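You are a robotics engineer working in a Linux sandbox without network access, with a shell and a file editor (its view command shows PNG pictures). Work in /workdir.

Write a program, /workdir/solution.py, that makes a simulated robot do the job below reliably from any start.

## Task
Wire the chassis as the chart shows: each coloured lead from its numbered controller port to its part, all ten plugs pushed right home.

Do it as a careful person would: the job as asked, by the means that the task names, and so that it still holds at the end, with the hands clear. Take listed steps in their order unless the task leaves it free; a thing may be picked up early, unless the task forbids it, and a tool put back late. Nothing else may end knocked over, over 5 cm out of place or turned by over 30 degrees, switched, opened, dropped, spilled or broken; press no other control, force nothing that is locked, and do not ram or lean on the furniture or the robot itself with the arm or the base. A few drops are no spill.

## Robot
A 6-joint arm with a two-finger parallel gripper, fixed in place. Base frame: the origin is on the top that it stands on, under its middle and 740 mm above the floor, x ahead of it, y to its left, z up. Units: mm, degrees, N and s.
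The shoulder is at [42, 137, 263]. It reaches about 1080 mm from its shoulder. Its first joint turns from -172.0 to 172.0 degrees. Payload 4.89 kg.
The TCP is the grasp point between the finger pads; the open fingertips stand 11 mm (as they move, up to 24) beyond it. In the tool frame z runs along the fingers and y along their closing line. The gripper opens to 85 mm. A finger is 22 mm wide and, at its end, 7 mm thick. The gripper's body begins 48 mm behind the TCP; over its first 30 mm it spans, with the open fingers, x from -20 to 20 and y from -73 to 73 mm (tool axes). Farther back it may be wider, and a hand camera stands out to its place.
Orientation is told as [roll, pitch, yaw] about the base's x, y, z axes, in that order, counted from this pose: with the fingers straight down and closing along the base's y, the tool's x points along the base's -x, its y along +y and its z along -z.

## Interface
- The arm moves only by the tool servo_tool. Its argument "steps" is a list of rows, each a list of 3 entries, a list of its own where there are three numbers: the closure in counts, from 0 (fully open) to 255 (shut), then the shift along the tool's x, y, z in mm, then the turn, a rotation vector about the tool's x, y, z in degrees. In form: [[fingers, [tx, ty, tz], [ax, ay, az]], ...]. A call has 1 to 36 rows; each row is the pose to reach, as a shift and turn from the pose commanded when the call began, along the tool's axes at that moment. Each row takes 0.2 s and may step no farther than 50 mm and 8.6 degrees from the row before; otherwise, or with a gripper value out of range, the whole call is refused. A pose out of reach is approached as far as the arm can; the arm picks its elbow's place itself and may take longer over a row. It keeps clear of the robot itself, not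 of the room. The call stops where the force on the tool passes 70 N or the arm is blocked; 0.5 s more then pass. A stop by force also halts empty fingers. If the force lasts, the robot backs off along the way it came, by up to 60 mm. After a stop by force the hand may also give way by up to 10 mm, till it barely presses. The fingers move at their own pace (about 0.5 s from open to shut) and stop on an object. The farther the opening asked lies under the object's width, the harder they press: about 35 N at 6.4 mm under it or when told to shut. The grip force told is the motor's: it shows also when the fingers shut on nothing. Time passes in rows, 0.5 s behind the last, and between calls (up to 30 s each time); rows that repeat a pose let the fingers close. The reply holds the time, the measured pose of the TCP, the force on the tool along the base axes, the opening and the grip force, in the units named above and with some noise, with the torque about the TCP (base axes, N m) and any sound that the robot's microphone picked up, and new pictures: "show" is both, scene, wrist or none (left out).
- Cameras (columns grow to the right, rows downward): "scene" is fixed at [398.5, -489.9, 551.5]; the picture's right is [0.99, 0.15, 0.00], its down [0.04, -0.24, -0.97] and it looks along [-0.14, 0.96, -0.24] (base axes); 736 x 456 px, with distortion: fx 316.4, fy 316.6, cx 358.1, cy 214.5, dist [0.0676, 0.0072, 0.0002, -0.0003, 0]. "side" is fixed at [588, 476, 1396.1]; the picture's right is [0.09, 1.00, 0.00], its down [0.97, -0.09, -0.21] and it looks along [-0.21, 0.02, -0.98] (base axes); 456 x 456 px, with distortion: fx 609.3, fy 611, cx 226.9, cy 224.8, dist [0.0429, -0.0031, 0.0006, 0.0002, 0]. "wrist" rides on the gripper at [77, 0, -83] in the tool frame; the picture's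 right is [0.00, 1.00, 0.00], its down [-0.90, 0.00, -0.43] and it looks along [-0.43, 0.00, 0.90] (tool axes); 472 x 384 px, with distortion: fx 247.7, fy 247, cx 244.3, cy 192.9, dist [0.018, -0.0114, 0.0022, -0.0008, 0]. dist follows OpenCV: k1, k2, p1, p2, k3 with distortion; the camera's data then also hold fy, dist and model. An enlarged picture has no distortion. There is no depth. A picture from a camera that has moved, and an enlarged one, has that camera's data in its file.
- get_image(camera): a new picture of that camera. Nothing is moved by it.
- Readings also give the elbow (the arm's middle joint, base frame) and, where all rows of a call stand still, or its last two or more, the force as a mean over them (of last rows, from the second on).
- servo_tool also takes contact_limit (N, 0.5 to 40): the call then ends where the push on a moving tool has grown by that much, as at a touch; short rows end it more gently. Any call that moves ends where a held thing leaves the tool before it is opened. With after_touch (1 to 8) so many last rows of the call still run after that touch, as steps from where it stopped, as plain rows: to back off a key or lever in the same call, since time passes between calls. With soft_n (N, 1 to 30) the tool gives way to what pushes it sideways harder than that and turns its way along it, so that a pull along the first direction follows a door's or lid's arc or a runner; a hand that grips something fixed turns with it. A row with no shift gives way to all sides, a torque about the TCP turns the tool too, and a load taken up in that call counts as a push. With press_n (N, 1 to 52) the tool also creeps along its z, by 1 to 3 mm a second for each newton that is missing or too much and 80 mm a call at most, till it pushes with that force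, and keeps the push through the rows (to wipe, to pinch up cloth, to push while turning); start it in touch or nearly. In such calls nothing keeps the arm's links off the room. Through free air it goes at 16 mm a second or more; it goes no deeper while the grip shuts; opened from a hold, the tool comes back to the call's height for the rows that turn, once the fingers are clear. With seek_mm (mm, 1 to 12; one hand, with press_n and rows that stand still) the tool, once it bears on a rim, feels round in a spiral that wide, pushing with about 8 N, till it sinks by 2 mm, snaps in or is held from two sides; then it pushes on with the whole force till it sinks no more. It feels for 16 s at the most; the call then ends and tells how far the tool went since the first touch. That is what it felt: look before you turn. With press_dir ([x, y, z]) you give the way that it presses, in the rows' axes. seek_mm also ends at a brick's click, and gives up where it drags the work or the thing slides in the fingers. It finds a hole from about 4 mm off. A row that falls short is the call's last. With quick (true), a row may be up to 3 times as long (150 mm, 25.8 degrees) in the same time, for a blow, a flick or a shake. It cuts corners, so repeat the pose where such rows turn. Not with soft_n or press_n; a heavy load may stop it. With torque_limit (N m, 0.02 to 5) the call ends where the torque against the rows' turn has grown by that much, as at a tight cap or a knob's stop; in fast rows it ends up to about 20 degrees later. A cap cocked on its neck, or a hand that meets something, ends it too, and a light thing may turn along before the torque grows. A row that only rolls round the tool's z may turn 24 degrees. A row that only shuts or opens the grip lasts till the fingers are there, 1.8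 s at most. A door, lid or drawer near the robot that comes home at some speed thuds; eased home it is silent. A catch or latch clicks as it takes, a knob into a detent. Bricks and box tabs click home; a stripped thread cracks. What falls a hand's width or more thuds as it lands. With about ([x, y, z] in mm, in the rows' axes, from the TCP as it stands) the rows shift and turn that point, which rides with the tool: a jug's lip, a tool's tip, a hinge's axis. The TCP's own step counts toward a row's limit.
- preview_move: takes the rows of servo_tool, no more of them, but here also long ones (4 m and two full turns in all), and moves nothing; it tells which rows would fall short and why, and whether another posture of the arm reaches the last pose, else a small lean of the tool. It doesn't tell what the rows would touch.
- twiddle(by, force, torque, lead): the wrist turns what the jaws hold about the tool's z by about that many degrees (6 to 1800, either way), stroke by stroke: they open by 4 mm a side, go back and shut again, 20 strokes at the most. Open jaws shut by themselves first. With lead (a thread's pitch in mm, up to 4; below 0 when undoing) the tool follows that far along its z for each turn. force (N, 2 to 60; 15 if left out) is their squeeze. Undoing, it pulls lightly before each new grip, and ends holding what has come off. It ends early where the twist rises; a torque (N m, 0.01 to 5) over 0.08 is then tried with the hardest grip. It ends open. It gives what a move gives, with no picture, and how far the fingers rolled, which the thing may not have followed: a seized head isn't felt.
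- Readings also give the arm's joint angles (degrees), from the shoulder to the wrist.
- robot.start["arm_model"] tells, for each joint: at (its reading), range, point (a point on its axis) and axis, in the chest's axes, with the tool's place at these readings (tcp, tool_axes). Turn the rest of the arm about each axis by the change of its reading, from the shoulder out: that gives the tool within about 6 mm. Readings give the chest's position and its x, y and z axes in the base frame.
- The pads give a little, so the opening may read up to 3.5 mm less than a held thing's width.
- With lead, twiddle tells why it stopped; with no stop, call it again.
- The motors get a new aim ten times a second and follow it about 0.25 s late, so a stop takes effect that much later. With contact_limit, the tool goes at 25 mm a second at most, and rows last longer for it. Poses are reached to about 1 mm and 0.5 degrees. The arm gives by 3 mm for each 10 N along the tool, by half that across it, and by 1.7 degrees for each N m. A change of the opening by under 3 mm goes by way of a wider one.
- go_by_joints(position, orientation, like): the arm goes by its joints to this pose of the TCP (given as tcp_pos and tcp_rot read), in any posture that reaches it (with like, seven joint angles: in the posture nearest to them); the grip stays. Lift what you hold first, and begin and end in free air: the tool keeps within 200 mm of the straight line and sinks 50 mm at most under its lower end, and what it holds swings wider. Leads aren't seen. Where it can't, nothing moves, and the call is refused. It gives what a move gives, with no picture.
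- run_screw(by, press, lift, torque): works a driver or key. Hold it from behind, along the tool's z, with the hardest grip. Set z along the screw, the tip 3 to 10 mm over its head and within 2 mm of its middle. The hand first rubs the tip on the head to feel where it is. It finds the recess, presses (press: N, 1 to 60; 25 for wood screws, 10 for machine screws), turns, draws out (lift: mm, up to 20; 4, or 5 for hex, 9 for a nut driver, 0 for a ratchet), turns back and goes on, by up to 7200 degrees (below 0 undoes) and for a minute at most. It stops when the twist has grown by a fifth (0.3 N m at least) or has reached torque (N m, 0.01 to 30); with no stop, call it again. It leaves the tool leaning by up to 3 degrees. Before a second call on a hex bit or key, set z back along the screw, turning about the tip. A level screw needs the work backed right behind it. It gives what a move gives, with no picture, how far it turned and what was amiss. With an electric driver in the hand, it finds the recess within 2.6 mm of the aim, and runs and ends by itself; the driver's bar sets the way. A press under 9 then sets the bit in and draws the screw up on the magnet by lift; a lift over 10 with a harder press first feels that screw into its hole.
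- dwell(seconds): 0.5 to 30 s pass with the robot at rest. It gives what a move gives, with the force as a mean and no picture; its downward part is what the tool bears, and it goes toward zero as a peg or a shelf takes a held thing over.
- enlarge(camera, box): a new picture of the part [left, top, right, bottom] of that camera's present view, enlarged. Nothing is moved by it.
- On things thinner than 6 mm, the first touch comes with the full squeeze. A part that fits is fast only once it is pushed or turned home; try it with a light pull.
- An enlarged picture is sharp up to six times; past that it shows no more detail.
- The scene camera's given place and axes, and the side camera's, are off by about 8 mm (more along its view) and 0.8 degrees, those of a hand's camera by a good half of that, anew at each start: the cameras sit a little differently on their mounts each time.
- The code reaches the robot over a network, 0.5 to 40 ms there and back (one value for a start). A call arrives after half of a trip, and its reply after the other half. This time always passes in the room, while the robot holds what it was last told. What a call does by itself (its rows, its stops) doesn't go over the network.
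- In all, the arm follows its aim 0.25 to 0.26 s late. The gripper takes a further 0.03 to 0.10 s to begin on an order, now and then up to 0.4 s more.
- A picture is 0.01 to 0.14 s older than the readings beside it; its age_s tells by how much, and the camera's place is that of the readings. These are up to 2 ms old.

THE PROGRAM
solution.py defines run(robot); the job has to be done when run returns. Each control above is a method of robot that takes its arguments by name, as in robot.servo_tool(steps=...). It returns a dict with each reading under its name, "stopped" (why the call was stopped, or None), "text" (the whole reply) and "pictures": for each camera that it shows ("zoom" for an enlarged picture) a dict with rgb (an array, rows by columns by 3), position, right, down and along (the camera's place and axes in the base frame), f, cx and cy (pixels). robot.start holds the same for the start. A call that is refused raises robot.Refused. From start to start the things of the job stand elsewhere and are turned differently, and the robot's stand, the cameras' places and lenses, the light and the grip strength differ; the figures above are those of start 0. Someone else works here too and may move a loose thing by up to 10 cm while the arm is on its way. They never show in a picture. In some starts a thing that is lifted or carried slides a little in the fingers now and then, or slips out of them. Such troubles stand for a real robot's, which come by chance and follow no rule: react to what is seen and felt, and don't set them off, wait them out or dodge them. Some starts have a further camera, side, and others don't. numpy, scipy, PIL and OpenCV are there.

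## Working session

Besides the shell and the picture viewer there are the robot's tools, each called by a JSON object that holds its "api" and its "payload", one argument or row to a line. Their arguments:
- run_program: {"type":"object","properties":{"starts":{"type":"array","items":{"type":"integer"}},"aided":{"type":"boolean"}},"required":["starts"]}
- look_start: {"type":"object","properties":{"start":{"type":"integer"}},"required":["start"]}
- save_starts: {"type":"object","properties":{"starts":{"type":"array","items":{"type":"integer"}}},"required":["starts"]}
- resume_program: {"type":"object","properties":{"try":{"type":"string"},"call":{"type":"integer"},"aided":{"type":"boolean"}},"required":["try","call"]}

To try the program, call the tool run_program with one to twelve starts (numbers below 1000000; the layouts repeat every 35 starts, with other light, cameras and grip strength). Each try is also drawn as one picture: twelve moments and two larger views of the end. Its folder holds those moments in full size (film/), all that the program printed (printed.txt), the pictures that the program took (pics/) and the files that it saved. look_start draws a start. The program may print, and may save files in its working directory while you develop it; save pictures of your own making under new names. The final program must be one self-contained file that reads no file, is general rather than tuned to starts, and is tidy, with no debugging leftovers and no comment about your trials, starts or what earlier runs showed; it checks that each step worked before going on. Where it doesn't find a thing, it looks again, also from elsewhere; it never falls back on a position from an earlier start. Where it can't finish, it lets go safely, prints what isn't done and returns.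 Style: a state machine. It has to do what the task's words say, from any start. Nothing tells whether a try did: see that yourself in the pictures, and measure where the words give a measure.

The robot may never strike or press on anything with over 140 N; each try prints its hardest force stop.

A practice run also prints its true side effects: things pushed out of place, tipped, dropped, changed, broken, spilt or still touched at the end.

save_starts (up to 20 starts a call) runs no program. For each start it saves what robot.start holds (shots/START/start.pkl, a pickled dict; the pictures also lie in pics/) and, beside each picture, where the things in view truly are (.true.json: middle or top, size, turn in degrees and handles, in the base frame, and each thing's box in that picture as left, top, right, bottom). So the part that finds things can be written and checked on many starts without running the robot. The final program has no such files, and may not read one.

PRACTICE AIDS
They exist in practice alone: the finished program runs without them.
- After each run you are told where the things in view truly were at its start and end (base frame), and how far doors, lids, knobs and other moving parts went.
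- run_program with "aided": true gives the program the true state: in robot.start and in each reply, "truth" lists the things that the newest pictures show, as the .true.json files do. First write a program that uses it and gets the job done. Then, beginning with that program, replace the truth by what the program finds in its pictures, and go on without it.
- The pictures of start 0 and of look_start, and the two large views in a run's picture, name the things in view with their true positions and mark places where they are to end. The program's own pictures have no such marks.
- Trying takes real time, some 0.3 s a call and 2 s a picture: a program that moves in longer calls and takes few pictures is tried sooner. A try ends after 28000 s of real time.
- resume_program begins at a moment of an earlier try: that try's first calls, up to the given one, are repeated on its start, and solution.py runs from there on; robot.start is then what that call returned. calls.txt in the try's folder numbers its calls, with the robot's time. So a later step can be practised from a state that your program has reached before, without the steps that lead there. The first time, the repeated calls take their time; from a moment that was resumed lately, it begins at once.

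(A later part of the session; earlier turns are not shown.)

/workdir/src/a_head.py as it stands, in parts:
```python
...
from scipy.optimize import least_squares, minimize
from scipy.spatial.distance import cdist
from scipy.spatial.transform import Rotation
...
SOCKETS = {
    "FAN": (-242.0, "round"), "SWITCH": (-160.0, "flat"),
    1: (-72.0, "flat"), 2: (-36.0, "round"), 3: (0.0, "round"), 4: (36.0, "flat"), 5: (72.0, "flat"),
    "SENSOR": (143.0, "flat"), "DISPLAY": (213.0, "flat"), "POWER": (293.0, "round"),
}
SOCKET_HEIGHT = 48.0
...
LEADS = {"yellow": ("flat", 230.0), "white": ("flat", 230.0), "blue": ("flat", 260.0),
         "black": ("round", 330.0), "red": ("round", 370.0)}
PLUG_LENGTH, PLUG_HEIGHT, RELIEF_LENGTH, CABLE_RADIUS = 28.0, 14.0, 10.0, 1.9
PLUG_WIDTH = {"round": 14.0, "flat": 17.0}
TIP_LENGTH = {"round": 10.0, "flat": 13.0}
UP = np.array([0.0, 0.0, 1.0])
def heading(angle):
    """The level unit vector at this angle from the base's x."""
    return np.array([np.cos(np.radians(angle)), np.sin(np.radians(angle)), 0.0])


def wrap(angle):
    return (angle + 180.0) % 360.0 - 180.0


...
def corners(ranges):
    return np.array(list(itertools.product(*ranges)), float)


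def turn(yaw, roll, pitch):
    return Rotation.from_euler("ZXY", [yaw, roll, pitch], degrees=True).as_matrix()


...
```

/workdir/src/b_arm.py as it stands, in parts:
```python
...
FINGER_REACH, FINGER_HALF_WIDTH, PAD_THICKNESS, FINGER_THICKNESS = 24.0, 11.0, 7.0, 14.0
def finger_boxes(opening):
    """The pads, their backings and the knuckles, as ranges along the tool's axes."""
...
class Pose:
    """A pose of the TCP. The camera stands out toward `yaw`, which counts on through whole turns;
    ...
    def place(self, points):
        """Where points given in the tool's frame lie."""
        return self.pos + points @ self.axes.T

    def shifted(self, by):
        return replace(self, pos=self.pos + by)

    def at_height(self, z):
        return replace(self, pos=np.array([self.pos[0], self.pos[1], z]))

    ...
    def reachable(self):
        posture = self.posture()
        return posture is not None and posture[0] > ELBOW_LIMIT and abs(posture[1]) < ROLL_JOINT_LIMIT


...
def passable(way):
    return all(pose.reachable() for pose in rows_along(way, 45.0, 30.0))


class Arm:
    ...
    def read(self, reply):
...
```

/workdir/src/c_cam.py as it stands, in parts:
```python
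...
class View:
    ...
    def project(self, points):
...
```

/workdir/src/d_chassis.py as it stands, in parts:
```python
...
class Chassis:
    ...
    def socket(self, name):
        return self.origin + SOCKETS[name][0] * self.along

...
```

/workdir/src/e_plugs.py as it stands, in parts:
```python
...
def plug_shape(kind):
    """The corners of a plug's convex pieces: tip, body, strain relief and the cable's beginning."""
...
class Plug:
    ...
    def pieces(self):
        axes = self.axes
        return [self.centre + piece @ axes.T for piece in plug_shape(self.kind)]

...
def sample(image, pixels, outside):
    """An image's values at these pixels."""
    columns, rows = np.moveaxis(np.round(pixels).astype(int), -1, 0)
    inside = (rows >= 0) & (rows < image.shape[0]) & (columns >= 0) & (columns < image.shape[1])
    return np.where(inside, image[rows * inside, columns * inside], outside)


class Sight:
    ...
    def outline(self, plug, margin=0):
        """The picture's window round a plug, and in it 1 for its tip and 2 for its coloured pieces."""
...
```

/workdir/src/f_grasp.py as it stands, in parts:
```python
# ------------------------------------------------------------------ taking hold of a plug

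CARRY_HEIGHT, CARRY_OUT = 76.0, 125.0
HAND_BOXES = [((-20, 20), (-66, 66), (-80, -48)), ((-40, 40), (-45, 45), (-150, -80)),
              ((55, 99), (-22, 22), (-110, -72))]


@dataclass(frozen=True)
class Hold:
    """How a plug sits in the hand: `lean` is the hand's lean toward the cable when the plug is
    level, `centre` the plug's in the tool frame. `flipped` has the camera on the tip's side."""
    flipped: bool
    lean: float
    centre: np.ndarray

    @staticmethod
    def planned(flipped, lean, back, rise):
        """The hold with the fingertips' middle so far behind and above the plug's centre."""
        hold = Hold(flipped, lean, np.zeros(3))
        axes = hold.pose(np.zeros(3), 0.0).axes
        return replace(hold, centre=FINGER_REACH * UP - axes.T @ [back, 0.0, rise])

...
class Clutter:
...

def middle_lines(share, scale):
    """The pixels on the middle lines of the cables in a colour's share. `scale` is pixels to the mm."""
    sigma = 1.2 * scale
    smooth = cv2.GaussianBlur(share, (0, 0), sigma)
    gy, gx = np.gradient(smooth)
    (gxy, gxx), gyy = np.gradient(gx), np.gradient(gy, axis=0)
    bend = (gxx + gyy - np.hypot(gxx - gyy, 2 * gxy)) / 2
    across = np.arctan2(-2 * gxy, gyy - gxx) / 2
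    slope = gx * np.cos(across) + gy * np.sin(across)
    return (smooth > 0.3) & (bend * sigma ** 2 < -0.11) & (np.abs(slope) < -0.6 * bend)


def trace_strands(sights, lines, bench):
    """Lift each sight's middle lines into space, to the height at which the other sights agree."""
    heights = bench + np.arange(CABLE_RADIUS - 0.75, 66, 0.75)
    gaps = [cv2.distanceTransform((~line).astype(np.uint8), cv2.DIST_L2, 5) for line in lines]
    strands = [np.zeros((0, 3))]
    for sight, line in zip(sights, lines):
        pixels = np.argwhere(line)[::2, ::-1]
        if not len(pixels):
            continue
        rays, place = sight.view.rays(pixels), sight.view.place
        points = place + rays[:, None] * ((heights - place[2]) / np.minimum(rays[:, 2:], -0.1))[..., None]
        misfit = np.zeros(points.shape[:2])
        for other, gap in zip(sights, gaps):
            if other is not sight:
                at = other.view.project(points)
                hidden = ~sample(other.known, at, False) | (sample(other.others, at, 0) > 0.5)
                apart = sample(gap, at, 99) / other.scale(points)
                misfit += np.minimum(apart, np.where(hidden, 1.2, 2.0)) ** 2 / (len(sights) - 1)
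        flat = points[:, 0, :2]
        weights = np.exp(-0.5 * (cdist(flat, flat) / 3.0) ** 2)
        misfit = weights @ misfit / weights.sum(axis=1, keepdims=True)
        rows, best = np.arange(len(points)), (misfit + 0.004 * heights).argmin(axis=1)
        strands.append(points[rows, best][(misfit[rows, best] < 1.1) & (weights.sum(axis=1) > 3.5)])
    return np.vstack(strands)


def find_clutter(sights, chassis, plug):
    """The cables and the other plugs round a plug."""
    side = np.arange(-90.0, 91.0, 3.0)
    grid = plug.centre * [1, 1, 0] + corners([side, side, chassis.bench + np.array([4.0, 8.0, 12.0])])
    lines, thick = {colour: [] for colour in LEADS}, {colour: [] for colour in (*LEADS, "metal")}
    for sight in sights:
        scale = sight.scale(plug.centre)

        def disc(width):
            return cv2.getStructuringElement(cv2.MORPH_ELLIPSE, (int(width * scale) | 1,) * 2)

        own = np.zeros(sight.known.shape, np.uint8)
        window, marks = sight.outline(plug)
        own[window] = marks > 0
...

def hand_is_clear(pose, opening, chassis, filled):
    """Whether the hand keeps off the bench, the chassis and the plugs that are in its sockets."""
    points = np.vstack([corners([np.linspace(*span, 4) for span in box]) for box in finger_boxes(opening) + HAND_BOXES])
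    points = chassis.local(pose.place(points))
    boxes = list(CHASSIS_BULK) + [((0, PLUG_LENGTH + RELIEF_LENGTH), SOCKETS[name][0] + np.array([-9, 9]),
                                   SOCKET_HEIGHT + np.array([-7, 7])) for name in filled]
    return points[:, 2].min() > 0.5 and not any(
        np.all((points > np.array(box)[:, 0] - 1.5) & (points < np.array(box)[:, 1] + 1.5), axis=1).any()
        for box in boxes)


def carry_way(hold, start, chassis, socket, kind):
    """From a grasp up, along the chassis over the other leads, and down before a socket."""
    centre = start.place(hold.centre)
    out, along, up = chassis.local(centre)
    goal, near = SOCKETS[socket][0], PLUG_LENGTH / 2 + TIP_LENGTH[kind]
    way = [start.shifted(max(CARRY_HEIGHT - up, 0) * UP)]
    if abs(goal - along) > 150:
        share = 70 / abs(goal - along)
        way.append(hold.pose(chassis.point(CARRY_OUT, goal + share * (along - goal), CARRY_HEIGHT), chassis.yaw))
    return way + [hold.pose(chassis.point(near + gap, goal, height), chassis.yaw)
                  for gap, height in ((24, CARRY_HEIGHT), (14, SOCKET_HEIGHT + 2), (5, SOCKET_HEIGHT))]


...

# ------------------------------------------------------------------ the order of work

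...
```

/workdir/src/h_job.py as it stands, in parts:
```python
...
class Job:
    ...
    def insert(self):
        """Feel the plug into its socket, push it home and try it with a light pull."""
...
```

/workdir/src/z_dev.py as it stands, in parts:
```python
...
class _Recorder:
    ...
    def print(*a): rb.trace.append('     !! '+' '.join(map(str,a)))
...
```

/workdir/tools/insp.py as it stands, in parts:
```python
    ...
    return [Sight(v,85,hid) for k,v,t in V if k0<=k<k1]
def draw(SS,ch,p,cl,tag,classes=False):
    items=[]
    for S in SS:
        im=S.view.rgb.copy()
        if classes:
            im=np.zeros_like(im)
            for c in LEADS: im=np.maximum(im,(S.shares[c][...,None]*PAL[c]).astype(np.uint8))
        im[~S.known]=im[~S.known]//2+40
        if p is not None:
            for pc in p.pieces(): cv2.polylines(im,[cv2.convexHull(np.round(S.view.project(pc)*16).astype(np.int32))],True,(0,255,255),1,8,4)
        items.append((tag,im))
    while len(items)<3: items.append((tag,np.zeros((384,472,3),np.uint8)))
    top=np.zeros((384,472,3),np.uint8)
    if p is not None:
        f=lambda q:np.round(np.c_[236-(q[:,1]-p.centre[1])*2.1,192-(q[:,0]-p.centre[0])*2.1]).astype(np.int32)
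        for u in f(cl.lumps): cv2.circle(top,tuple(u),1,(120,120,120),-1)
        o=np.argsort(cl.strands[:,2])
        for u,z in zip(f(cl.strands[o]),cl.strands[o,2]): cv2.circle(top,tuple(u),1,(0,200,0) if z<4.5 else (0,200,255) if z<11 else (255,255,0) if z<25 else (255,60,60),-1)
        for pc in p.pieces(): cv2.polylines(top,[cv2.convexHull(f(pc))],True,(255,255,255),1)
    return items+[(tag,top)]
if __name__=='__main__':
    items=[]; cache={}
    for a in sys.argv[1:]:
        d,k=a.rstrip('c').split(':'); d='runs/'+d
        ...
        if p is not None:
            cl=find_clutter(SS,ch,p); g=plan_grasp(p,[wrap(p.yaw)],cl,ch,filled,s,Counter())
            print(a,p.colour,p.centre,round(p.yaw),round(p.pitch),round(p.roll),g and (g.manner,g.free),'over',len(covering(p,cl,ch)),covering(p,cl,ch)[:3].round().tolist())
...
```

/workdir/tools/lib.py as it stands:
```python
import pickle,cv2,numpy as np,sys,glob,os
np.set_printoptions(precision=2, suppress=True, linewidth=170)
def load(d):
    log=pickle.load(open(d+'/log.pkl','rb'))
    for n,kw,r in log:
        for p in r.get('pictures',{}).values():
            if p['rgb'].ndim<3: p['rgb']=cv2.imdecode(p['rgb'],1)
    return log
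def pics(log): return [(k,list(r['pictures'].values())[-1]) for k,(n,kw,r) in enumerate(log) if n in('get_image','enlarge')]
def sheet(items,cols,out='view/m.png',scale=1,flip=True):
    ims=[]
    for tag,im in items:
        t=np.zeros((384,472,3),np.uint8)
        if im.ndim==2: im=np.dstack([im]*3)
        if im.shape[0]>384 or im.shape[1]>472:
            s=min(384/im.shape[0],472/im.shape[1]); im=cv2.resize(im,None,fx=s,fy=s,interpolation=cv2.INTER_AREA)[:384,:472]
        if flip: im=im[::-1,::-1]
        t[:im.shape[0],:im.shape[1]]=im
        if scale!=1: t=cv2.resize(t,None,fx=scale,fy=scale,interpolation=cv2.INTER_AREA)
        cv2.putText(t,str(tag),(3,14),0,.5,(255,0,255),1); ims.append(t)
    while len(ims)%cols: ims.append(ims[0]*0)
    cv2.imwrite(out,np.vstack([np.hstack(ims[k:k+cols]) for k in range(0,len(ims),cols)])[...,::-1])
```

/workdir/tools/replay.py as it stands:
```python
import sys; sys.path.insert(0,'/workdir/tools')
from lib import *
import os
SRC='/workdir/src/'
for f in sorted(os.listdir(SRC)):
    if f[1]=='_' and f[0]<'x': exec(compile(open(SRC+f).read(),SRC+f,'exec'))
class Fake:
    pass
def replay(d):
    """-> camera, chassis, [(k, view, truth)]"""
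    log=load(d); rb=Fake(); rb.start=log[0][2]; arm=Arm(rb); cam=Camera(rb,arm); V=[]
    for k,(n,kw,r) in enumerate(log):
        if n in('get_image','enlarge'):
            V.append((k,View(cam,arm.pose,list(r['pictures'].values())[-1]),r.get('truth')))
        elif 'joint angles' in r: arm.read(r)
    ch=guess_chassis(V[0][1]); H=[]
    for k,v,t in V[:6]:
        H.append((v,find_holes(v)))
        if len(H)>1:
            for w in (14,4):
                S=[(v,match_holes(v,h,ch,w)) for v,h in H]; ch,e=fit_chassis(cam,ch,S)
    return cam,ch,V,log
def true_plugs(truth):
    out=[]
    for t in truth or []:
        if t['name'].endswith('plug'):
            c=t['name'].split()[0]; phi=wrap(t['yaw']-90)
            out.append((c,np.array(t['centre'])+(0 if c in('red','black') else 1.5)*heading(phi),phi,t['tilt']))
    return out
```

View /workdir/view/m.png

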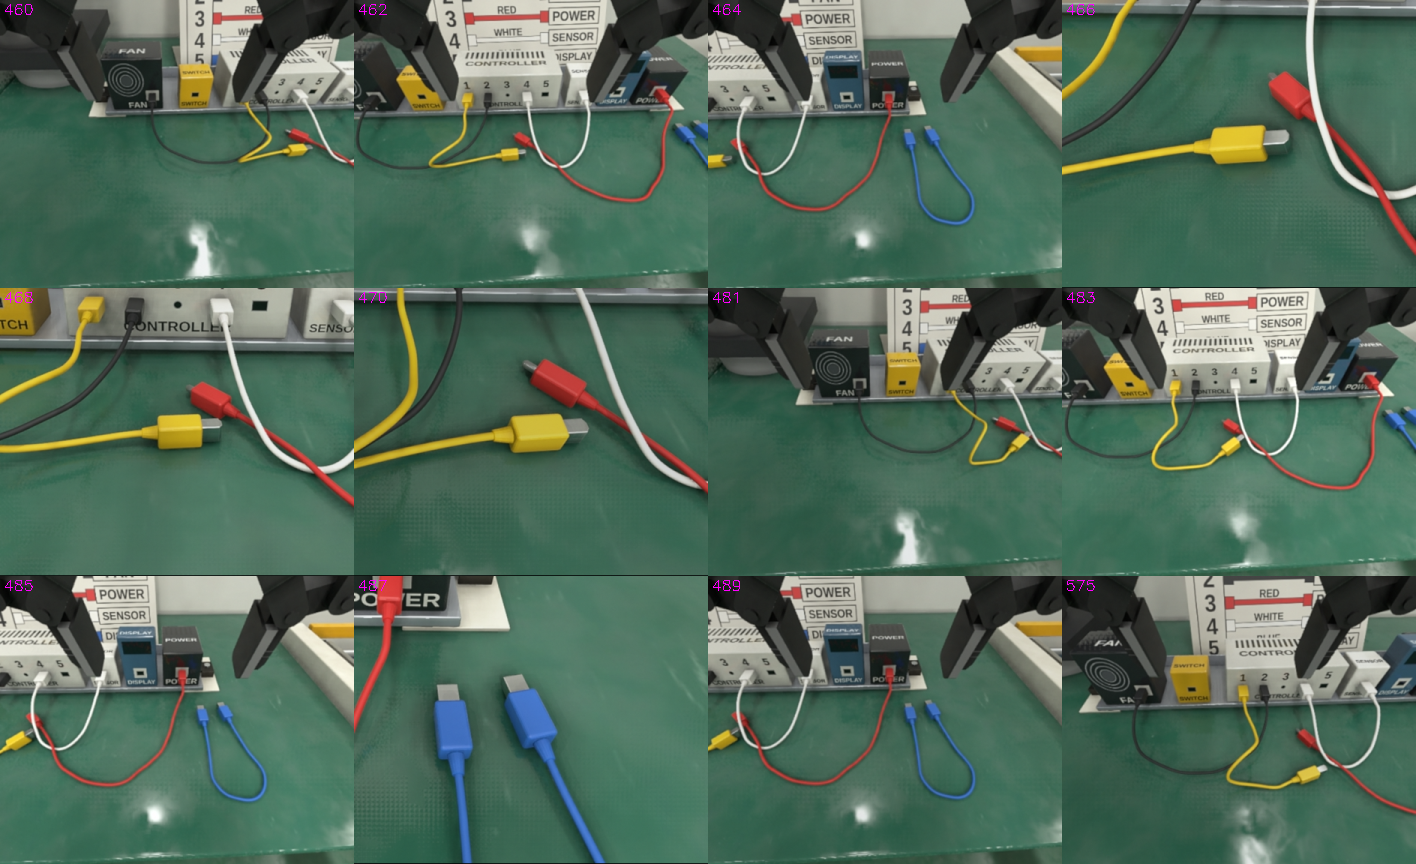

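```bash
cd /workdir && cp -r src src_012 && python - <<'EOF'
s=open('src/f_grasp.py').read()
a=s.index('# ------------------------------------------------------------------ the order of work')
order=s[a:]
b=s.index('def middle_lines'); c=s.index('def find_clutter')
tracing=s[b:c]

cables='''# ------------------------------------------------------------------ seeing cables

@dataclass(frozen=True)
class Clutter:
    """Points on the middle lines of the cables round a plug, which of them are on the plug's own
    lead, and points in other plugs."""
    strands: np.ndarray
    own: np.ndarray
    lumps: np.ndarray

    def seen_from(self, origin, yaw):
        """The same in a level frame."""
        axes = turn(yaw, 0, 0)
        return Clutter((self.strands - origin) @ axes, self.own, (self.lumps - origin) @ axes)


'''+tracing+'''def without_specks(points):
    """The points that join up into lengths of cable, thinned out to about one to the millimetre."""
    if not len(points):
        return points
    points = points[np.unique(np.round(points / 1.6), axis=0, return_index=True)[1]]
    count, labels = connected_components(cdist(points, points) < 3.5)
    lengths = np.array([np.linalg.norm(np.ptp(points[labels == label], axis=0)) for label in range(count)])
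    return points[lengths[labels] > 9]


def find_clutter(sights, chassis, plug):
    """The cables and the other plugs round a plug."""
    side = np.arange(-90.0, 91.0, 3.0)
    grid = plug.centre * [1, 1, 0] + corners([side, side, chassis.bench + np.array([4.0, 8.0, 12.0])])
    lines, thick = {colour: [] for colour in LEADS}, {colour: [] for colour in (*LEADS, "metal")}
    for sight in sights:
        scale = sight.scale(plug.centre)
        itself = np.zeros(sight.known.shape, np.uint8)
        window, marks = sight.outline(plug)
        itself[window] = marks > 0
        itself = cv2.dilate(itself, disc(4 * scale)) > 0
        for colour in thick:
            share = sight.shares[colour] * sight.known * ~(itself & (colour in (plug.colour, "metal")))
            least = 4.5 if colour == "metal" else 8.0
            solid = cv2.morphologyEx((share > 0.5).astype(np.uint8), cv2.MORPH_OPEN, disc(least * scale))
            thick[colour].append(sample(solid, sight.view.project(grid), 0))
            if colour in lines:
                lines[colour].append(middle_lines(share, scale) & (solid == 0))

    strands = {}
    for colour in LEADS:
        points = trace_strands(sights, lines[colour], chassis.bench)
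        local = (points - plug.centre) @ plug.axes
        tip, body = (np.all((local > piece.min(axis=0) - margin) & (local < piece.max(axis=0) + margin), axis=1)
                     for piece, margin in zip(plug_shape(plug.kind), (3.0 if colour == "white" else 1.0, 1.0)))
        strands[colour] = without_specks(points[~tip & ~body])
    own = np.concatenate([np.full(len(points), colour == plug.colour) for colour, points in strands.items()])
    lumps = np.any([np.all(solid, axis=0) for solid in thick.values()], axis=0)
    return Clutter(np.vstack(list(strands.values())), own, grid[lumps])


'''
cables=cables.replace('def middle_lines','''def disc(width):
    return cv2.getStructuringElement(cv2.MORPH_ELLIPSE, (int(width) | 1,) * 2)


def middle_lines''')

hold=s[s.index('@dataclass(frozen=True)\nclass Hold'):s.index('@dataclass(frozen=True)\nclass Clutter')]
clear=s[s.index('def hand_is_clear'):s.index('def carry_way')]
grasp='''# ------------------------------------------------------------------ taking hold of a plug

CLEAR_HEIGHT, CARRY_HEIGHT, CARRY_OUT, DRAG_HEIGHT = 135.0, 76.0, 135.0, 3.0
HAND_BOXES = [((-20, 20), (-66, 66), (-80, -48)), ((-40, 40), (-45, 45), (-150, -80)),
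              ((55, 99), (-22, 22), (-110, -72))]
# Where the fingers may come down, along a plug and across it, to push a cable aside on their way to it.
ENTRIES = [(0, 0), (-12, 0), (12, 0), (-24, 0), (24, 0), (-36, 0), (36, 0), (50, 0)] + [
    (along, side * across) for along, across in ((0, 14), (0, 28), (0, 42), (-22, 22), (22, 22)) for side in (-1, 1)]
# A cable this far above a plug's middle can lie over it.
RAISED = 4.0


'''+hold+'''@dataclass(frozen=True)
class Grasp:
    """The fingers come down at the first pose of `way` and shut at its last. The shift `escape` then
    draws the plug out from under other cables; `free` tells that it may be carried on from there."""
    hold: Hold
    way: list
    opening: float
    escape: np.ndarray
    free: bool
    manner: tuple


'''+clear+'''def can_enter(way, opening, chassis, filled):
    return (way[0].at_height(CLEAR_HEIGHT).reachable()
            and all(pose.reachable() and hand_is_clear(pose, opening, chassis, filled) for pose in way))


def carry_way(hold, start, chassis, socket, kind):
    """From the bench up, along the chassis over the other leads, and down before a socket."""
    _, along, up = chassis.local(start.place(hold.centre))
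    goal, near = SOCKETS[socket][0], PLUG_LENGTH / 2 + TIP_LENGTH[kind]
    way = [start.shifted(max(CARRY_HEIGHT - up, 0) * UP)]
    if abs(goal - along) > 150:
        way.append(hold.pose(chassis.point(CARRY_OUT, goal + 70 * np.sign(along - goal), CARRY_HEIGHT), chassis.yaw))
    return way + [hold.pose(chassis.point(near + gap, goal, height), chassis.yaw)
                  for gap, height in ((24, CARRY_HEIGHT), (14, SOCKET_HEIGHT + 2), (5, SOCKET_HEIGHT))]


def finger_frame(points, tips, tilt):
    """How far points lie behind the fingers' middle, beside it and up from their tips."""
    x, y, z = (points - tips).T
    sine, cosine = np.sin(np.radians(tilt)), np.cos(np.radians(tilt))
    return x * cosine - z * sine, np.abs(y), x * sine + z * cosine


def among_fingers(points, tips, tilt, opening, margin):
    """Which points lie in the fingers or between them."""
    behind, beside, up = finger_frame(points, tips, tilt)
    outer = opening / 2 + np.interp(up + margin, (7, 9, 36, 44), (PAD_THICKNESS, FINGER_THICKNESS, FINGER_THICKNESS, 24))
    return (up > -margin) & (np.abs(behind) < FINGER_HALF_WIDTH + margin + 1) & (beside < outer + margin)


def steps_to(end):
    return np.linspace(np.zeros(3), end, 2 + int(np.linalg.norm(end) / 8))


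def entry_cost(near, tips, tilt, opening, entry):
    """What the fingers disturb on their way to a plug, and whether a raised cable gets between them."""
    slide = [tips + entry * [0, 0, 1] + step for step in steps_to(entry * [1, 1, 0])]
    struck, pushed = [], []
    for points, margin in ((near.strands, CABLE_RADIUS), (near.lumps, 0.0)):
        met = [among_fingers(points, place, tilt, opening, margin) for place in [tips] + slide]
        struck.append(met[-1] | (met[0] & ~met[1]))
        pushed.append(np.array(met[1:]) & ~struck[-1])
    x, y, z = near.strands.T
    other = (z > RAISED) | ~near.own | (np.abs(y) > np.where(x > PLUG_LENGTH / 2, 5, 0))
    caught = np.sum(struck[0] & (z > RAISED) & ~(near.own & (x > PLUG_LENGTH / 2 + 9) & (np.abs(y) < 5)))
    cost = (0.06 * np.sum(struck[0] & other) + 0.25 * np.sum(pushed[0][:, other].any(axis=1))
            + 0.25 * struck[1].sum() + 0.04 * pushed[1].any(axis=0).sum() + 0.02 * np.linalg.norm(entry))
    return cost, caught > 1


def escapes(plug, near, chassis, tilt, anchor):
    """The level shifts that a held plug could make, in its own frame, as (cost, clear, shift).
    `clear` tells that no cable is in the way or lies over it afterwards."""
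    tips, width = np.array([3.0, 0.0, -2.0]), PLUG_WIDTH[plug.kind]
    x, y, z = near.strands.T
    raised = near.strands[(z > RAISED) & ~(near.own & (x > PLUG_LENGTH / 2) & (np.abs(y) < 0.35 * x))]
    nose = -PLUG_LENGTH / 2 - TIP_LENGTH[plug.kind]
    reach = None if anchor is None else max(np.linalg.norm(plug.centre - anchor), LEADS[plug.colour][1])

    def over(shift, margin):
        behind, beside, _ = finger_frame(raised, tips + shift, tilt)
        ahead = raised[:, 0] - shift[0]
        half = width / 2 + np.where(ahead > -FINGER_HALF_WIDTH, FINGER_THICKNESS - 3, 0)
        return np.sum((ahead > nose - margin) & (behind < FINGER_HALF_WIDTH + 2 * margin) & (beside < half + margin)) > 1

    found = []
    for shift in [np.zeros(3)] + [radius * heading(angle) for radius in (12, 24, 38, 54, 72) for angle in range(0, 360, 20)]:
        centre = plug.centre + turn(plug.yaw, 0, 0) @ shift
        out, before = chassis.local(centre)[0], chassis.local(plug.centre)[0]
        if out < min(before, 60) or out > max(before, 215) or (reach and np.linalg.norm(centre - anchor) > reach + 1):
            continue
        met = np.array([among_fingers(raised, tips + step, tilt, width, CABLE_RADIUS).sum() > 1 for step in steps_to(shift)])
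        pushing = np.cumsum(met & (np.cumsum(~met) > 0)) > 0
        bumped = np.any([np.all(np.abs(near.lumps - step)[:, :2] < (22, 14), axis=1) for step in steps_to(shift)], axis=0)
        cost = (0.02 * np.linalg.norm(shift) + 0.6 * pushing.sum() + 0.15 * met.sum() + min(0.01 * bumped.sum(), 1)
                + 2 * over(shift, 3) + 0.6 * over(shift, 8) + 0.3 * over(shift, 15))
        found.append((cost, not (over(shift, 3) or pushing.any()), shift))
    return sorted(found, key=lambda each: each[0])


def plan_grasp(plug, yaws, clutter, chassis, filled, socket, anchor, failed):
    """The grasp that disturbs least, or None. `yaws` are the plug's yaw as it may be counted on its way
    to the socket, the best first; `anchor` is where its other end is plugged in, and `failed` counts
    the manners that have gone wrong."""
    level, near = turn(plug.yaw, 0, 0), clutter.seen_from(plug.centre, plug.yaw)
    width = np.ptp((plug.pieces()[1] @ level)[:, 1])
    floor = max(chassis.bench - plug.centre[2], -PLUG_HEIGHT / 2 - 1.5)
    choices = []
    for lean in (15, 8, 25, 35, -8, -25):
        tilt = lean + plug.pitch
        ways_out = escapes(plug, near, chassis, tilt, anchor)
        for back, low, slack, (along, across) in itertools.product((1, 5), (1.8, 4.8), (7, 4), ENTRIES):
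            tips = np.array([back, 0, floor + low + FINGER_HALF_WIDTH * abs(np.sin(np.radians(tilt)))])
            entry = np.array([along, across, PLUG_HEIGHT / 2 + 3.5 - floor - low if across else 0.0])
            cost, caught = entry_cost(near, tips, tilt, width + slack, entry)
            manner = (lean, low, along, across)
            cost += 3 * failed[manner] + 0.03 * abs(lean - 15) + 0.1 * back + 0.15 * low - 0.15 * slack
            # A cable that was pushed aside must be left the way the fingers came.
            leaning = not caught and among_fingers(near.strands[near.strands[:, 2] > RAISED], tips, tilt, width, 0).sum() > 1
            usable = [way for way in ways_out
                      if not leaning or way[2] @ entry > 0.7 * np.linalg.norm(way[2]) * np.hypot(along, across)]
            onward = [way for way in usable if way[1] and lean > 0 and not caught]
            aside = [way for way in usable if np.linalg.norm(way[2]) > 30]
            for free, ways, extra in ((True, onward, 0), (False, aside, 3 + 2 * caught)):
                for (rank, yaw), flipped in itertools.product(enumerate(yaws), (False, True)) if ways else ():
                    choices.append((cost + ways[0][0] + extra + 3 * rank * free + 0.3 * flipped,
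                                    (flipped, yaw, tips, entry, width + slack, level @ ways[0][2], free, manner)))

    for _, (flipped, yaw, tips, entry, opening, escape, free, manner) in sorted(choices, key=lambda each: each[0]):
        pose = Hold.planned(flipped, manner[0] + plug.pitch, tips[0], tips[2]).pose(plug.centre, yaw)
        hold = Hold(flipped, manner[0], pose.axes.T @ (plug.centre - pose.pos))
        way, out = [pose.shifted(level @ entry), pose.shifted(entry[2] * UP), pose], pose.shifted(escape)
        if (can_enter(way + [out], opening, chassis, filled)
                and (not free or passable([out] + carry_way(hold, out, chassis, socket, plug.kind)))):
            return Grasp(hold, way, opening, escape, free, manner)
    return None


def plan_pull(plug, clutter, chassis, filled):
    """A grasp of the plug's cable, by which the plug is drawn into the open; None if there is none."""
    cable = clutter.strands[clutter.own]
    relief = plug.pieces()[2].mean(axis=0)
    choices = []
    for point in cable[::4]:
        piece, far = cable[np.linalg.norm(cable - point, axis=1) < 9], np.linalg.norm(point - relief)
        if len(piece) < 10 or far < 25 or (point - relief) @ heading(plug.yaw) < 0.5 * far:
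            continue
        x, y, _ = np.linalg.svd(piece - piece.mean(axis=0))[2][0]
        yaw = chassis.yaw + wrap(2 * (np.degrees(np.arctan2(y, x)) - chassis.yaw)) / 2
        near = clutter.seen_from(point, yaw)
        tips = max(chassis.bench + 0.7 - point[2], -8) * UP
        cost = (0.02 * far + 0.1 * among_fingers(near.strands[~near.own], tips, 0, 14, CABLE_RADIUS + 2).sum()
                + 0.25 * among_fingers(near.lumps, tips, 0, 14, 0).sum())
        choices += [(cost + abs(each + 60) / 500, Pose(point + tips + FINGER_REACH * UP, each)) for each in (yaw, yaw - 180)]
    for _, pose in sorted(choices, key=lambda each: each[0]):
        escape = 60 * heading(plug.yaw) * (heading(plug.yaw) @ chassis.out > 0) + 60 * chassis.out
        escape *= min(75 / np.linalg.norm(escape), max(235 - chassis.local(pose.pos)[0], 0) / (escape @ chassis.out))
        if can_enter([pose, pose.shifted(escape)], 14, chassis, filled):
            return Grasp(Hold(False, 0, FINGER_REACH * UP), [pose], 14, escape, False, ("cable",))
    return None


'''
open('src/f_cables.py','w').write(cables)
open('src/f_grasp.py','w').write(grasp+order)
s=open('src/a_head.py').read()
s=s.replace('from scipy.spatial.distance','from scipy.sparse.csgraph import connected_components\nfrom scipy.spatial.distance')
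open('src/a_head.py','w').write(s)

s=open('tools/insp.py').read()
s=s.replace("def draw(SS,ch,p,cl,tag,classes=False):","def draw(SS,ch,p,cl,tag,classes=False,g=None):")
s=s.replace("    return items+[(tag,top)]","""        if g:
            for pose,col in ((g.way[0],(255,0,255)),(g.way[-1],(150,150,255))):
                for b in finger_boxes(g.opening)[1::3]: cv2.polylines(top,[cv2.convexHull(f(pose.place(corners(b))))],True,col,1)
            u=f(np.array([p.centre,p.centre+g.escape])); cv2.arrowedLine(top,tuple(u[0]),tuple(u[1]),(0,255,0) if g.free else (255,0,0),2)
    return items+[(tag,top)]""")
s=s[:s.index("            cl=find_clutter")]+"""            import time; t0=time.process_time(); cl=find_clutter(SS,ch,p); t1=time.process_time()
            g=plan_grasp(p,[wrap(p.yaw)],cl,ch,filled,s,ch.socket(PAR[s]) if PAR[s] in filled else None,Counter()) or plan_pull(p,cl,ch,filled)
            print(a,p.colour,p.centre.round(),round(p.yaw),round(p.pitch),round(p.roll),g and (g.manner,g.free,g.escape.round(),round(g.opening)),f'{t1-t0:.1f} {time.process_time()-t1:.1f}s')
        it=draw(SS,ch,p,cl,a,a.endswith('c'),g); items+=it if FULL else [it[1],it[3]]
    sheet(items,4 if len(items)<=16 else 6,scale=.8 if len(items)<=16 else .6)
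"""
s=s.replace("cl=None\n","cl=g=None\n").replace("    for a in sys.argv[1:]:","    FULL=len(sys.argv)<6\n    for a in sys.argv[1:]:")
open('tools/insp.py','w').write(s)
EOF
python tools/insp.py 012_start13:{107,273,360,470,542,336,402,623} 012_start0:225 012_start1:{315,85,104,427} 012_start17:{286,530}
```

```text
012_start13:107 yellow [319. 555.   7.] -79 0 1 ((8, 1.8, 0, 0), True, array([-11.,   4.,   0.]), 24) 0.4 1.2s
012_start13:273 red [283. 478.   8.] 37 -3 1 ((15, 1.8, 0, 0), True, array([30., 23.,  0.]), 21) 0.5 1.3s
012_start13:360 white [391. 446.  10.] 100 -9 -10 ((35, 4.8, 0, 0), True, array([0., 0., 0.]), 26) 0.6 1.3s
012_start13:470 red [290. 440.   7.] 16 1 0 ((25, 1.8, 50, 0), True, array([30., 45.,  0.]), 21) 0.3 1.3s
012_start13:542 red [336. 654.   7.] -38 0 -1 ((15, 1.8, -12, 0), True, array([-18., -16.,   0.]), 21) 0.5 1.6s
012_start13:336 yellow [286. 523.   7.] -58 0 1 ((15, 1.8, -12, 0), True, array([-3., 12.,  0.]), 24) 0.4 1.1s
012_start13:402 white [387. 569.   9.] 84 0 -26 ((15, 4.8, 0, 0), True, array([12., -3.,  0.]), 27) 0.5 1.6s
012_start13:623 red [362. 637.   7.] -57 0 89 ((15, 1.8, -12, 0), True, array([-13.,  20.,   0.]), 21) 0.5 1.8s
012_start0:225 white [335. 213.   7.] 12 0 0 ((8, 1.8, -22, -22), True, array([-12., -36.,   0.]), 24) 0.4 1.9s
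012_start1:315 red [243. 444.   7.] 46 0 0 (('cable',), False, array([69., 29.,  0.]), 14) 0.5 4.1s
012_start1:85 white [350. 469.   8.] 85 -1 -18 ((8, 1.8, -22, 22), True, array([-27., -27.,   0.]), 27) 0.5 1.5s
012_start1:104 white [355. 468.   7.] 81 -1 0 ((35, 4.8, 24, 0), True, array([ 8., 53.,  0.]), 24) 0.4 1.4s
012_start1:427 white [298. 445.  28.] 69 -6 35 ((15, 1.8, -12, 0), True, array([ -0., -12.,   0.]), 28) 0.5 1.4s
012_start17:286 red [266. 438.   7.] 60 0 1 (('cable',), False, array([65., 37.,  0.]), 14) 0.4 3.9s
012_start17:530 red [292. 524.   7.] 45 0 1 ((8, 4.8, -22, -22), True, array([ 22., -31.,   0.]), 21) 0.5 1.8s
```

View /workdir/view/m.png

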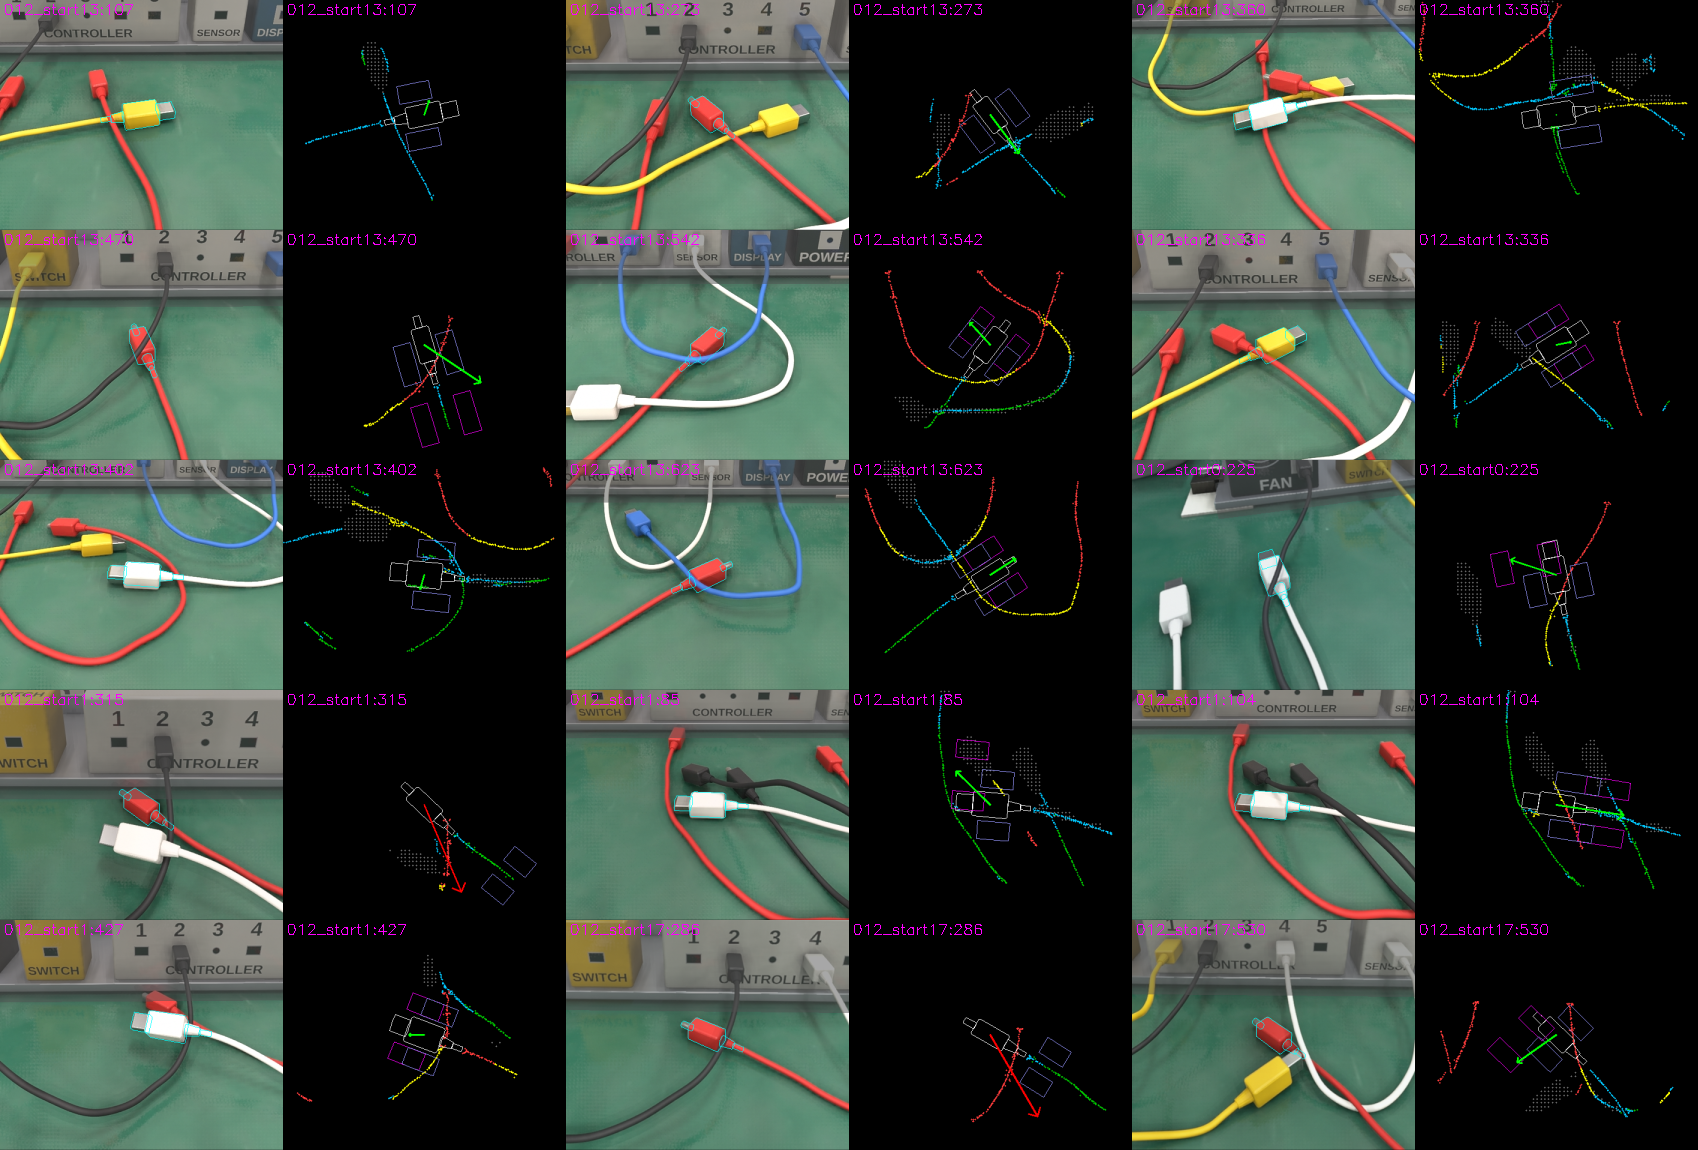

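```bash
cd /workdir && python - <<'EOF'
s=open('src/f_cables.py').read()
s=s.replace('''def trace_strands(sights, lines, bench):
    """Lift each sight's middle lines into space, to the height at which the other sights agree."""''','''def trace_strands(sights, lines, blind, bench):
    """Lift each sight's middle lines into space, to the height at which the other sights agree.
    `blind` marks where a sight couldn't show such a line."""''')
s=s.replace("for other, gap in zip(sights, gaps):","for other, gap, unseen in zip(sights, gaps, blind):")
s=s.replace("hidden = ~sample(other.known, at, False) | (sample(other.others, at, 0) > 0.5)",
 "hidden = sample(unseen, at, True) | ((sample(other.others, at, 0) > 0.5) & (heights < bench + 11))")
s=s.replace("    lines, thick = {colour: [] for colour in LEADS}, {colour: [] for colour in (*LEADS, \"metal\")}\n",
 "    lines, blind, thick = ({colour: [] for colour in (*LEADS, \"metal\")} for _ in range(3))\n")
s=s.replace('''            share = sight.shares[colour] * sight.known * ~(itself & (colour in (plug.colour, "metal")))
''','''            shown = sight.known & ~(itself & (colour in (plug.colour, "metal")))
            share = sight.shares[colour] * shown
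''')
s=s.replace('''            if colour in lines:
                lines[colour].append(middle_lines(share, scale) & (solid == 0))
''','''            lines[colour].append(middle_lines(share, scale) & (solid == 0))
            blind[colour].append(~shown | (solid > 0))
''')
s=s.replace("trace_strands(sights, lines[colour], chassis.bench)","trace_strands(sights, lines[colour], blind[colour], chassis.bench)")
open('src/f_cables.py','w').write(s)
EOF
python tools/insp.py 012_start0:225 012_start1:{85,104} 012_start17:530 012_start13:{273,360}
ls runs | head -80 | tr '\n' ' '
python - <<'EOF'
import sys; sys.path.insert(0,'tools')
from lib import *
items=[]
for d in sorted(glob.glob('runs/009_start*'))[:4]:
    P=pics(load(d))
    for k,p in P[9:11]: items.append((d[5:],p['rgb'])); print(d,p['position'],p['along'],p['f'],p['rgb'].shape)
sheet(items,4,scale=.8)
EOF
```

```text
012_start0:225 white [335. 213.   7.] 12 0 0 ((8, 1.8, -22, -22), True, array([-12., -36.,   0.]), 24) 0.4 1.8s
012_start1:85 white [350. 469.   8.] 85 -1 -18 ((8, 1.8, 0, -14), True, array([22., 10.,  0.]), 27) 0.4 1.3s
012_start1:104 white [355. 468.   7.] 81 -1 0 ((35, 4.8, 24, 0), True, array([34., 63.,  0.]), 24) 0.4 1.2s
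012_start17:530 red [292. 524.   7.] 45 0 1 ((8, 4.8, -22, -22), True, array([ 22., -31.,   0.]), 21) 0.3 1.2s
012_start13:273 red [283. 478.   8.] 37 -3 1 ((15, 1.8, 0, 0), True, array([30., 23.,  0.]), 21) 0.4 1.2s
012_start13:360 white [391. 446.  10.] 100 -9 -10 ((35, 4.8, 0, 0), True, array([0., 0., 0.]), 26) 0.5 1.2s
002_start1 004_start0 005_start0 006_start0 007_start0 008_start0 008_start13 008_start32 009_start1 009_start15 009_start17 009_start22 009_start28 009_start4 009_start6 009_start8 010_start22 011_start0 011_start13 011_start22 012_start0 012_start1 012_start13 012_start17 012_start28 012_start4 runs/009_start1 [295.7 521.1 379.6] [-0.83  0.   -0.55] 247.7 (384, 472, 3)
runs/009_start1 [295.7 521.1 379.6] [-0.83  0.   -0.55] 321.2 (383, 472, 3)
runs/009_start15 [282.3 521.  375.1] [-0.84  0.01 -0.54] 247.7 (384, 472, 3)
runs/009_start15 [282.3 521.1 375.1] [-0.84  0.01 -0.54] 320.2 (383, 472, 3)
runs/009_start17 [284.  515.7 380.4] [-0.84 -0.   -0.54] 247.7 (384, 472, 3)
runs/009_start17 [284.  515.6 380.4] [-0.84 -0.   -0.54] 320.2 (383, 472, 3)
```

View /workdir/view/m.png

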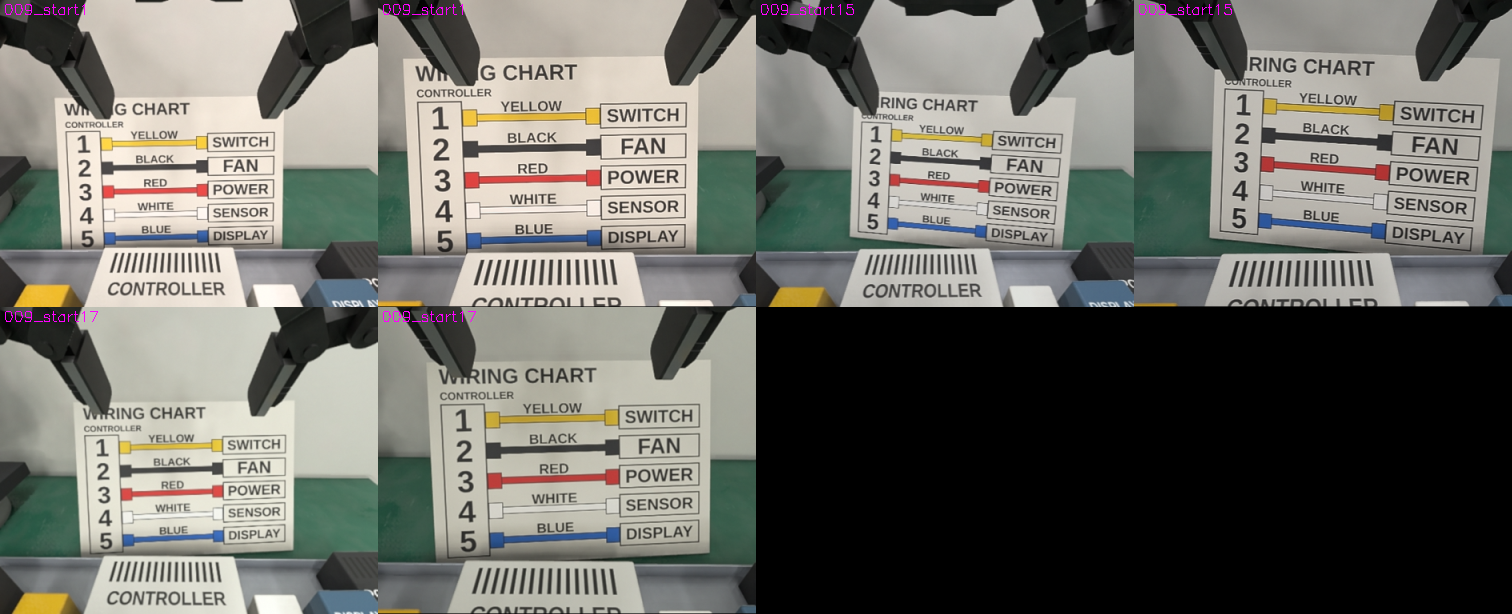

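```bash
cd /workdir && cat > src/g_chart.py <<'EOF'
# ------------------------------------------------------------------ the chart

PORTS = [name for name in SOCKETS if isinstance(name, int)]
PARTS = [name for name in SOCKETS if isinstance(name, str)]


def chart_bars(shade):
    """The ends of the leads drawn on the chart, but for the white one: {colour: (left, right)}, or None."""
    red, green, blue = np.moveaxis(shade, 2, 0)
    masks = {"red": red > 1.6 * np.maximum(green, blue), "yellow": np.minimum(red, green) > 1.5 * blue,
             "blue": blue > 1.5 * red, "black": shade.max(axis=2) < 0.55}
    bars = []
    for colour, mask in masks.items():
        solid = cv2.morphologyEx(mask.astype(np.uint8), cv2.MORPH_OPEN, np.ones((4, 9)))
        count, labels = cv2.connectedComponents(solid)
        bars.append([])
        for label in range(1, count):
            rows, columns = np.nonzero(labels == label)
            if np.ptp(columns) > max(70, 3.5 * np.ptp(rows)) and len(rows) < np.ptp(columns) ** 2 / 8:
                line = np.polyfit(columns, rows, 1)
                bars[-1].append(np.array([(end, np.polyval(line, end)) for end in (columns.min(), columns.max())]))
    for ends in itertools.product(*bars):
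        ends = np.array(ends)
        lengths = np.linalg.norm(ends[:, 1] - ends[:, 0], axis=1)
        if np.ptp(lengths) < 0.25 * lengths.mean() and np.ptp(ends.mean(axis=1)[:, 0]) < 0.35 * lengths.mean():
            return dict(zip(masks, ends))
    return None


def word_pattern(ink):
    """The inked part of a picture, blurred and scaled so that words can be compared."""
    left, top, wide, high = cv2.boundingRect(ink)
    if min(wide, high) < 5:
        return np.zeros(96 * 16)
    pattern = cv2.resize(ink[top:top + high, left:left + wide].astype(np.float32), (96, 16), interpolation=cv2.INTER_AREA)
    pattern = cv2.GaussianBlur(pattern, (0, 0), sigmaX=1.8, sigmaY=1.2).ravel()
    return (pattern - pattern.mean()) / (np.linalg.norm(pattern - pattern.mean()) + 1e-6)


def printed(word):
    """The pattern of a word in plain, bold capitals."""
    letters = []
    for letter in word:
        ink = cv2.putText(np.zeros((90, 100), np.uint8), letter, (10, 75), cv2.FONT_HERSHEY_SIMPLEX, 2.4, 1, 9)
        letters += [ink[:, ink.any(axis=0)], ink[:, :7] * 0]
    return word_pattern(np.hstack(letters))


def read_name(shade, frame, row):
    """How well each part's name fits the word at a row's end. `frame` takes (share of the drawn
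    lead's length, row) to pixels."""
    shares, rows = np.meshgrid(np.linspace(1.02, 1.64, 220), row + np.linspace(-0.45, 0.45, 72))
    pixels = cv2.perspectiveTransform(np.dstack([shares, rows]), frame).astype(np.float32)
    ink = 1 - cv2.remap(shade.mean(axis=2), pixels, None, cv2.INTER_CUBIC, borderValue=1)
    solid = cv2.morphologyEx((ink > 0.55 * np.percentile(ink, 97)).astype(np.uint8), cv2.MORPH_OPEN, np.ones((4, 4)))
    _, labels, boxes, _ = cv2.connectedComponentsWithStats(solid)
    letters = (boxes[:, 3] > 22) & (boxes[:, 3] < 50) & (boxes[:, 1] > 5) & (boxes[:, 1] + boxes[:, 3] < 67)
    word = word_pattern(letters[labels].astype(np.uint8))
    return {part: float(word @ printed(part)) for part in PARTS}


def read_chart(rgb):
    """The chart's rows as (port, colour, part), from an upright picture; None unless they are plain to read."""
    image = cv2.GaussianBlur(rgb.astype(np.float32), (0, 0), 0.5)
    paper = cv2.GaussianBlur(cv2.morphologyEx(image, cv2.MORPH_CLOSE, np.ones((31, 31))), (0, 0), 3)
    shade = (image + 4) / (paper + 4)
    bars = chart_bars(shade)
    if bars is None:
        return None
    drawn = sorted(bars, key=lambda colour: bars[colour][:, 1].sum())
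    readings = []
    for white in range(len(PORTS)):
        colours = drawn[:white] + ["white"] + drawn[white:]
        marks = np.array([(end, colours.index(colour)) for colour in drawn for end in (0, 1)], float)
        ends = np.vstack([bars[colour] for colour in drawn])
        frame = cv2.findHomography(marks, ends)[0]
        if (frame is None or np.abs(cv2.perspectiveTransform(marks[None], frame)[0] - ends).max() > 4
                or any(LEADS[colour][0] != SOCKETS[port][1] for port, colour in zip(PORTS, colours))):
            continue
        fits = [read_name(shade, frame, row) for row in range(len(PORTS))]
        readings += [(sum(fit[part] for fit, part in zip(fits, parts)), list(zip(PORTS, colours, parts)))
                     for parts in itertools.permutations(PARTS)
                     if all(SOCKETS[port][1] == SOCKETS[part][1] for port, part in zip(PORTS, parts))]
    readings.sort(key=lambda reading: -reading[0])
    return readings[0][1] if readings and readings[0][0] > max(2.0, readings[1][0] + 0.25) else None


EOF
cat > tools/chart.py <<'EOF'
exec(open('/workdir/tools/replay.py').read())
_rn=read_name; OUT=[]
def read_name(*a):
    r=_rn(*a); OUT.append(r); return r
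T=["SWITCH","FAN","POWER","SENSOR","DISPLAY"]
for d in sys.argv[2:]:
    P=pics(load(d))
    for i in map(int,sys.argv[1].split(',')):
        OUT.clear(); r=read_chart(np.ascontiguousarray(P[i][1]['rgb'][::-1,::-1]))
        ok=r==[(1,"yellow","SWITCH"),(2,"black","FAN"),(3,"red","POWER"),(4,"white","SENSOR"),(5,"blue","DISPLAY")]
        print(d[5:],i,ok or r,len(OUT),' '.join(f"{o[t]:.2f}/{max(v for k,v in o.items() if k!=t):.2f}" for o,t in zip(OUT,T)))
EOF
python tools/chart.py 9,10 runs/009_start*
```

```text
009_start1 9 True 5 0.88/0.41 0.78/0.26 0.85/0.34 0.89/0.38 0.45/0.19
009_start1 10 True 5 0.87/0.43 0.75/0.27 0.84/0.34 0.89/0.38 0.55/0.23
009_start15 9 True 5 0.88/0.40 0.08/0.23 0.86/0.33 0.90/0.38 0.56/0.27
009_start15 10 True 5 0.87/0.44 0.76/0.28 0.84/0.31 0.92/0.39 0.58/0.23
009_start17 9 True 5 0.89/0.39 0.73/0.28 0.87/0.34 0.87/0.36 0.56/0.29
009_start17 10 True 5 0.86/0.43 0.79/0.26 0.84/0.33 0.92/0.40 0.53/0.29Traceback (most recent call last):
  File "/workdir/tools/chart.py", line 9, in <module>
    OUT.clear(); r=read_chart(np.ascontiguousarray(P[i][1]['rgb'][::-1,::-1]))
                                                   ~^^^
IndexError: list index out of range
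```

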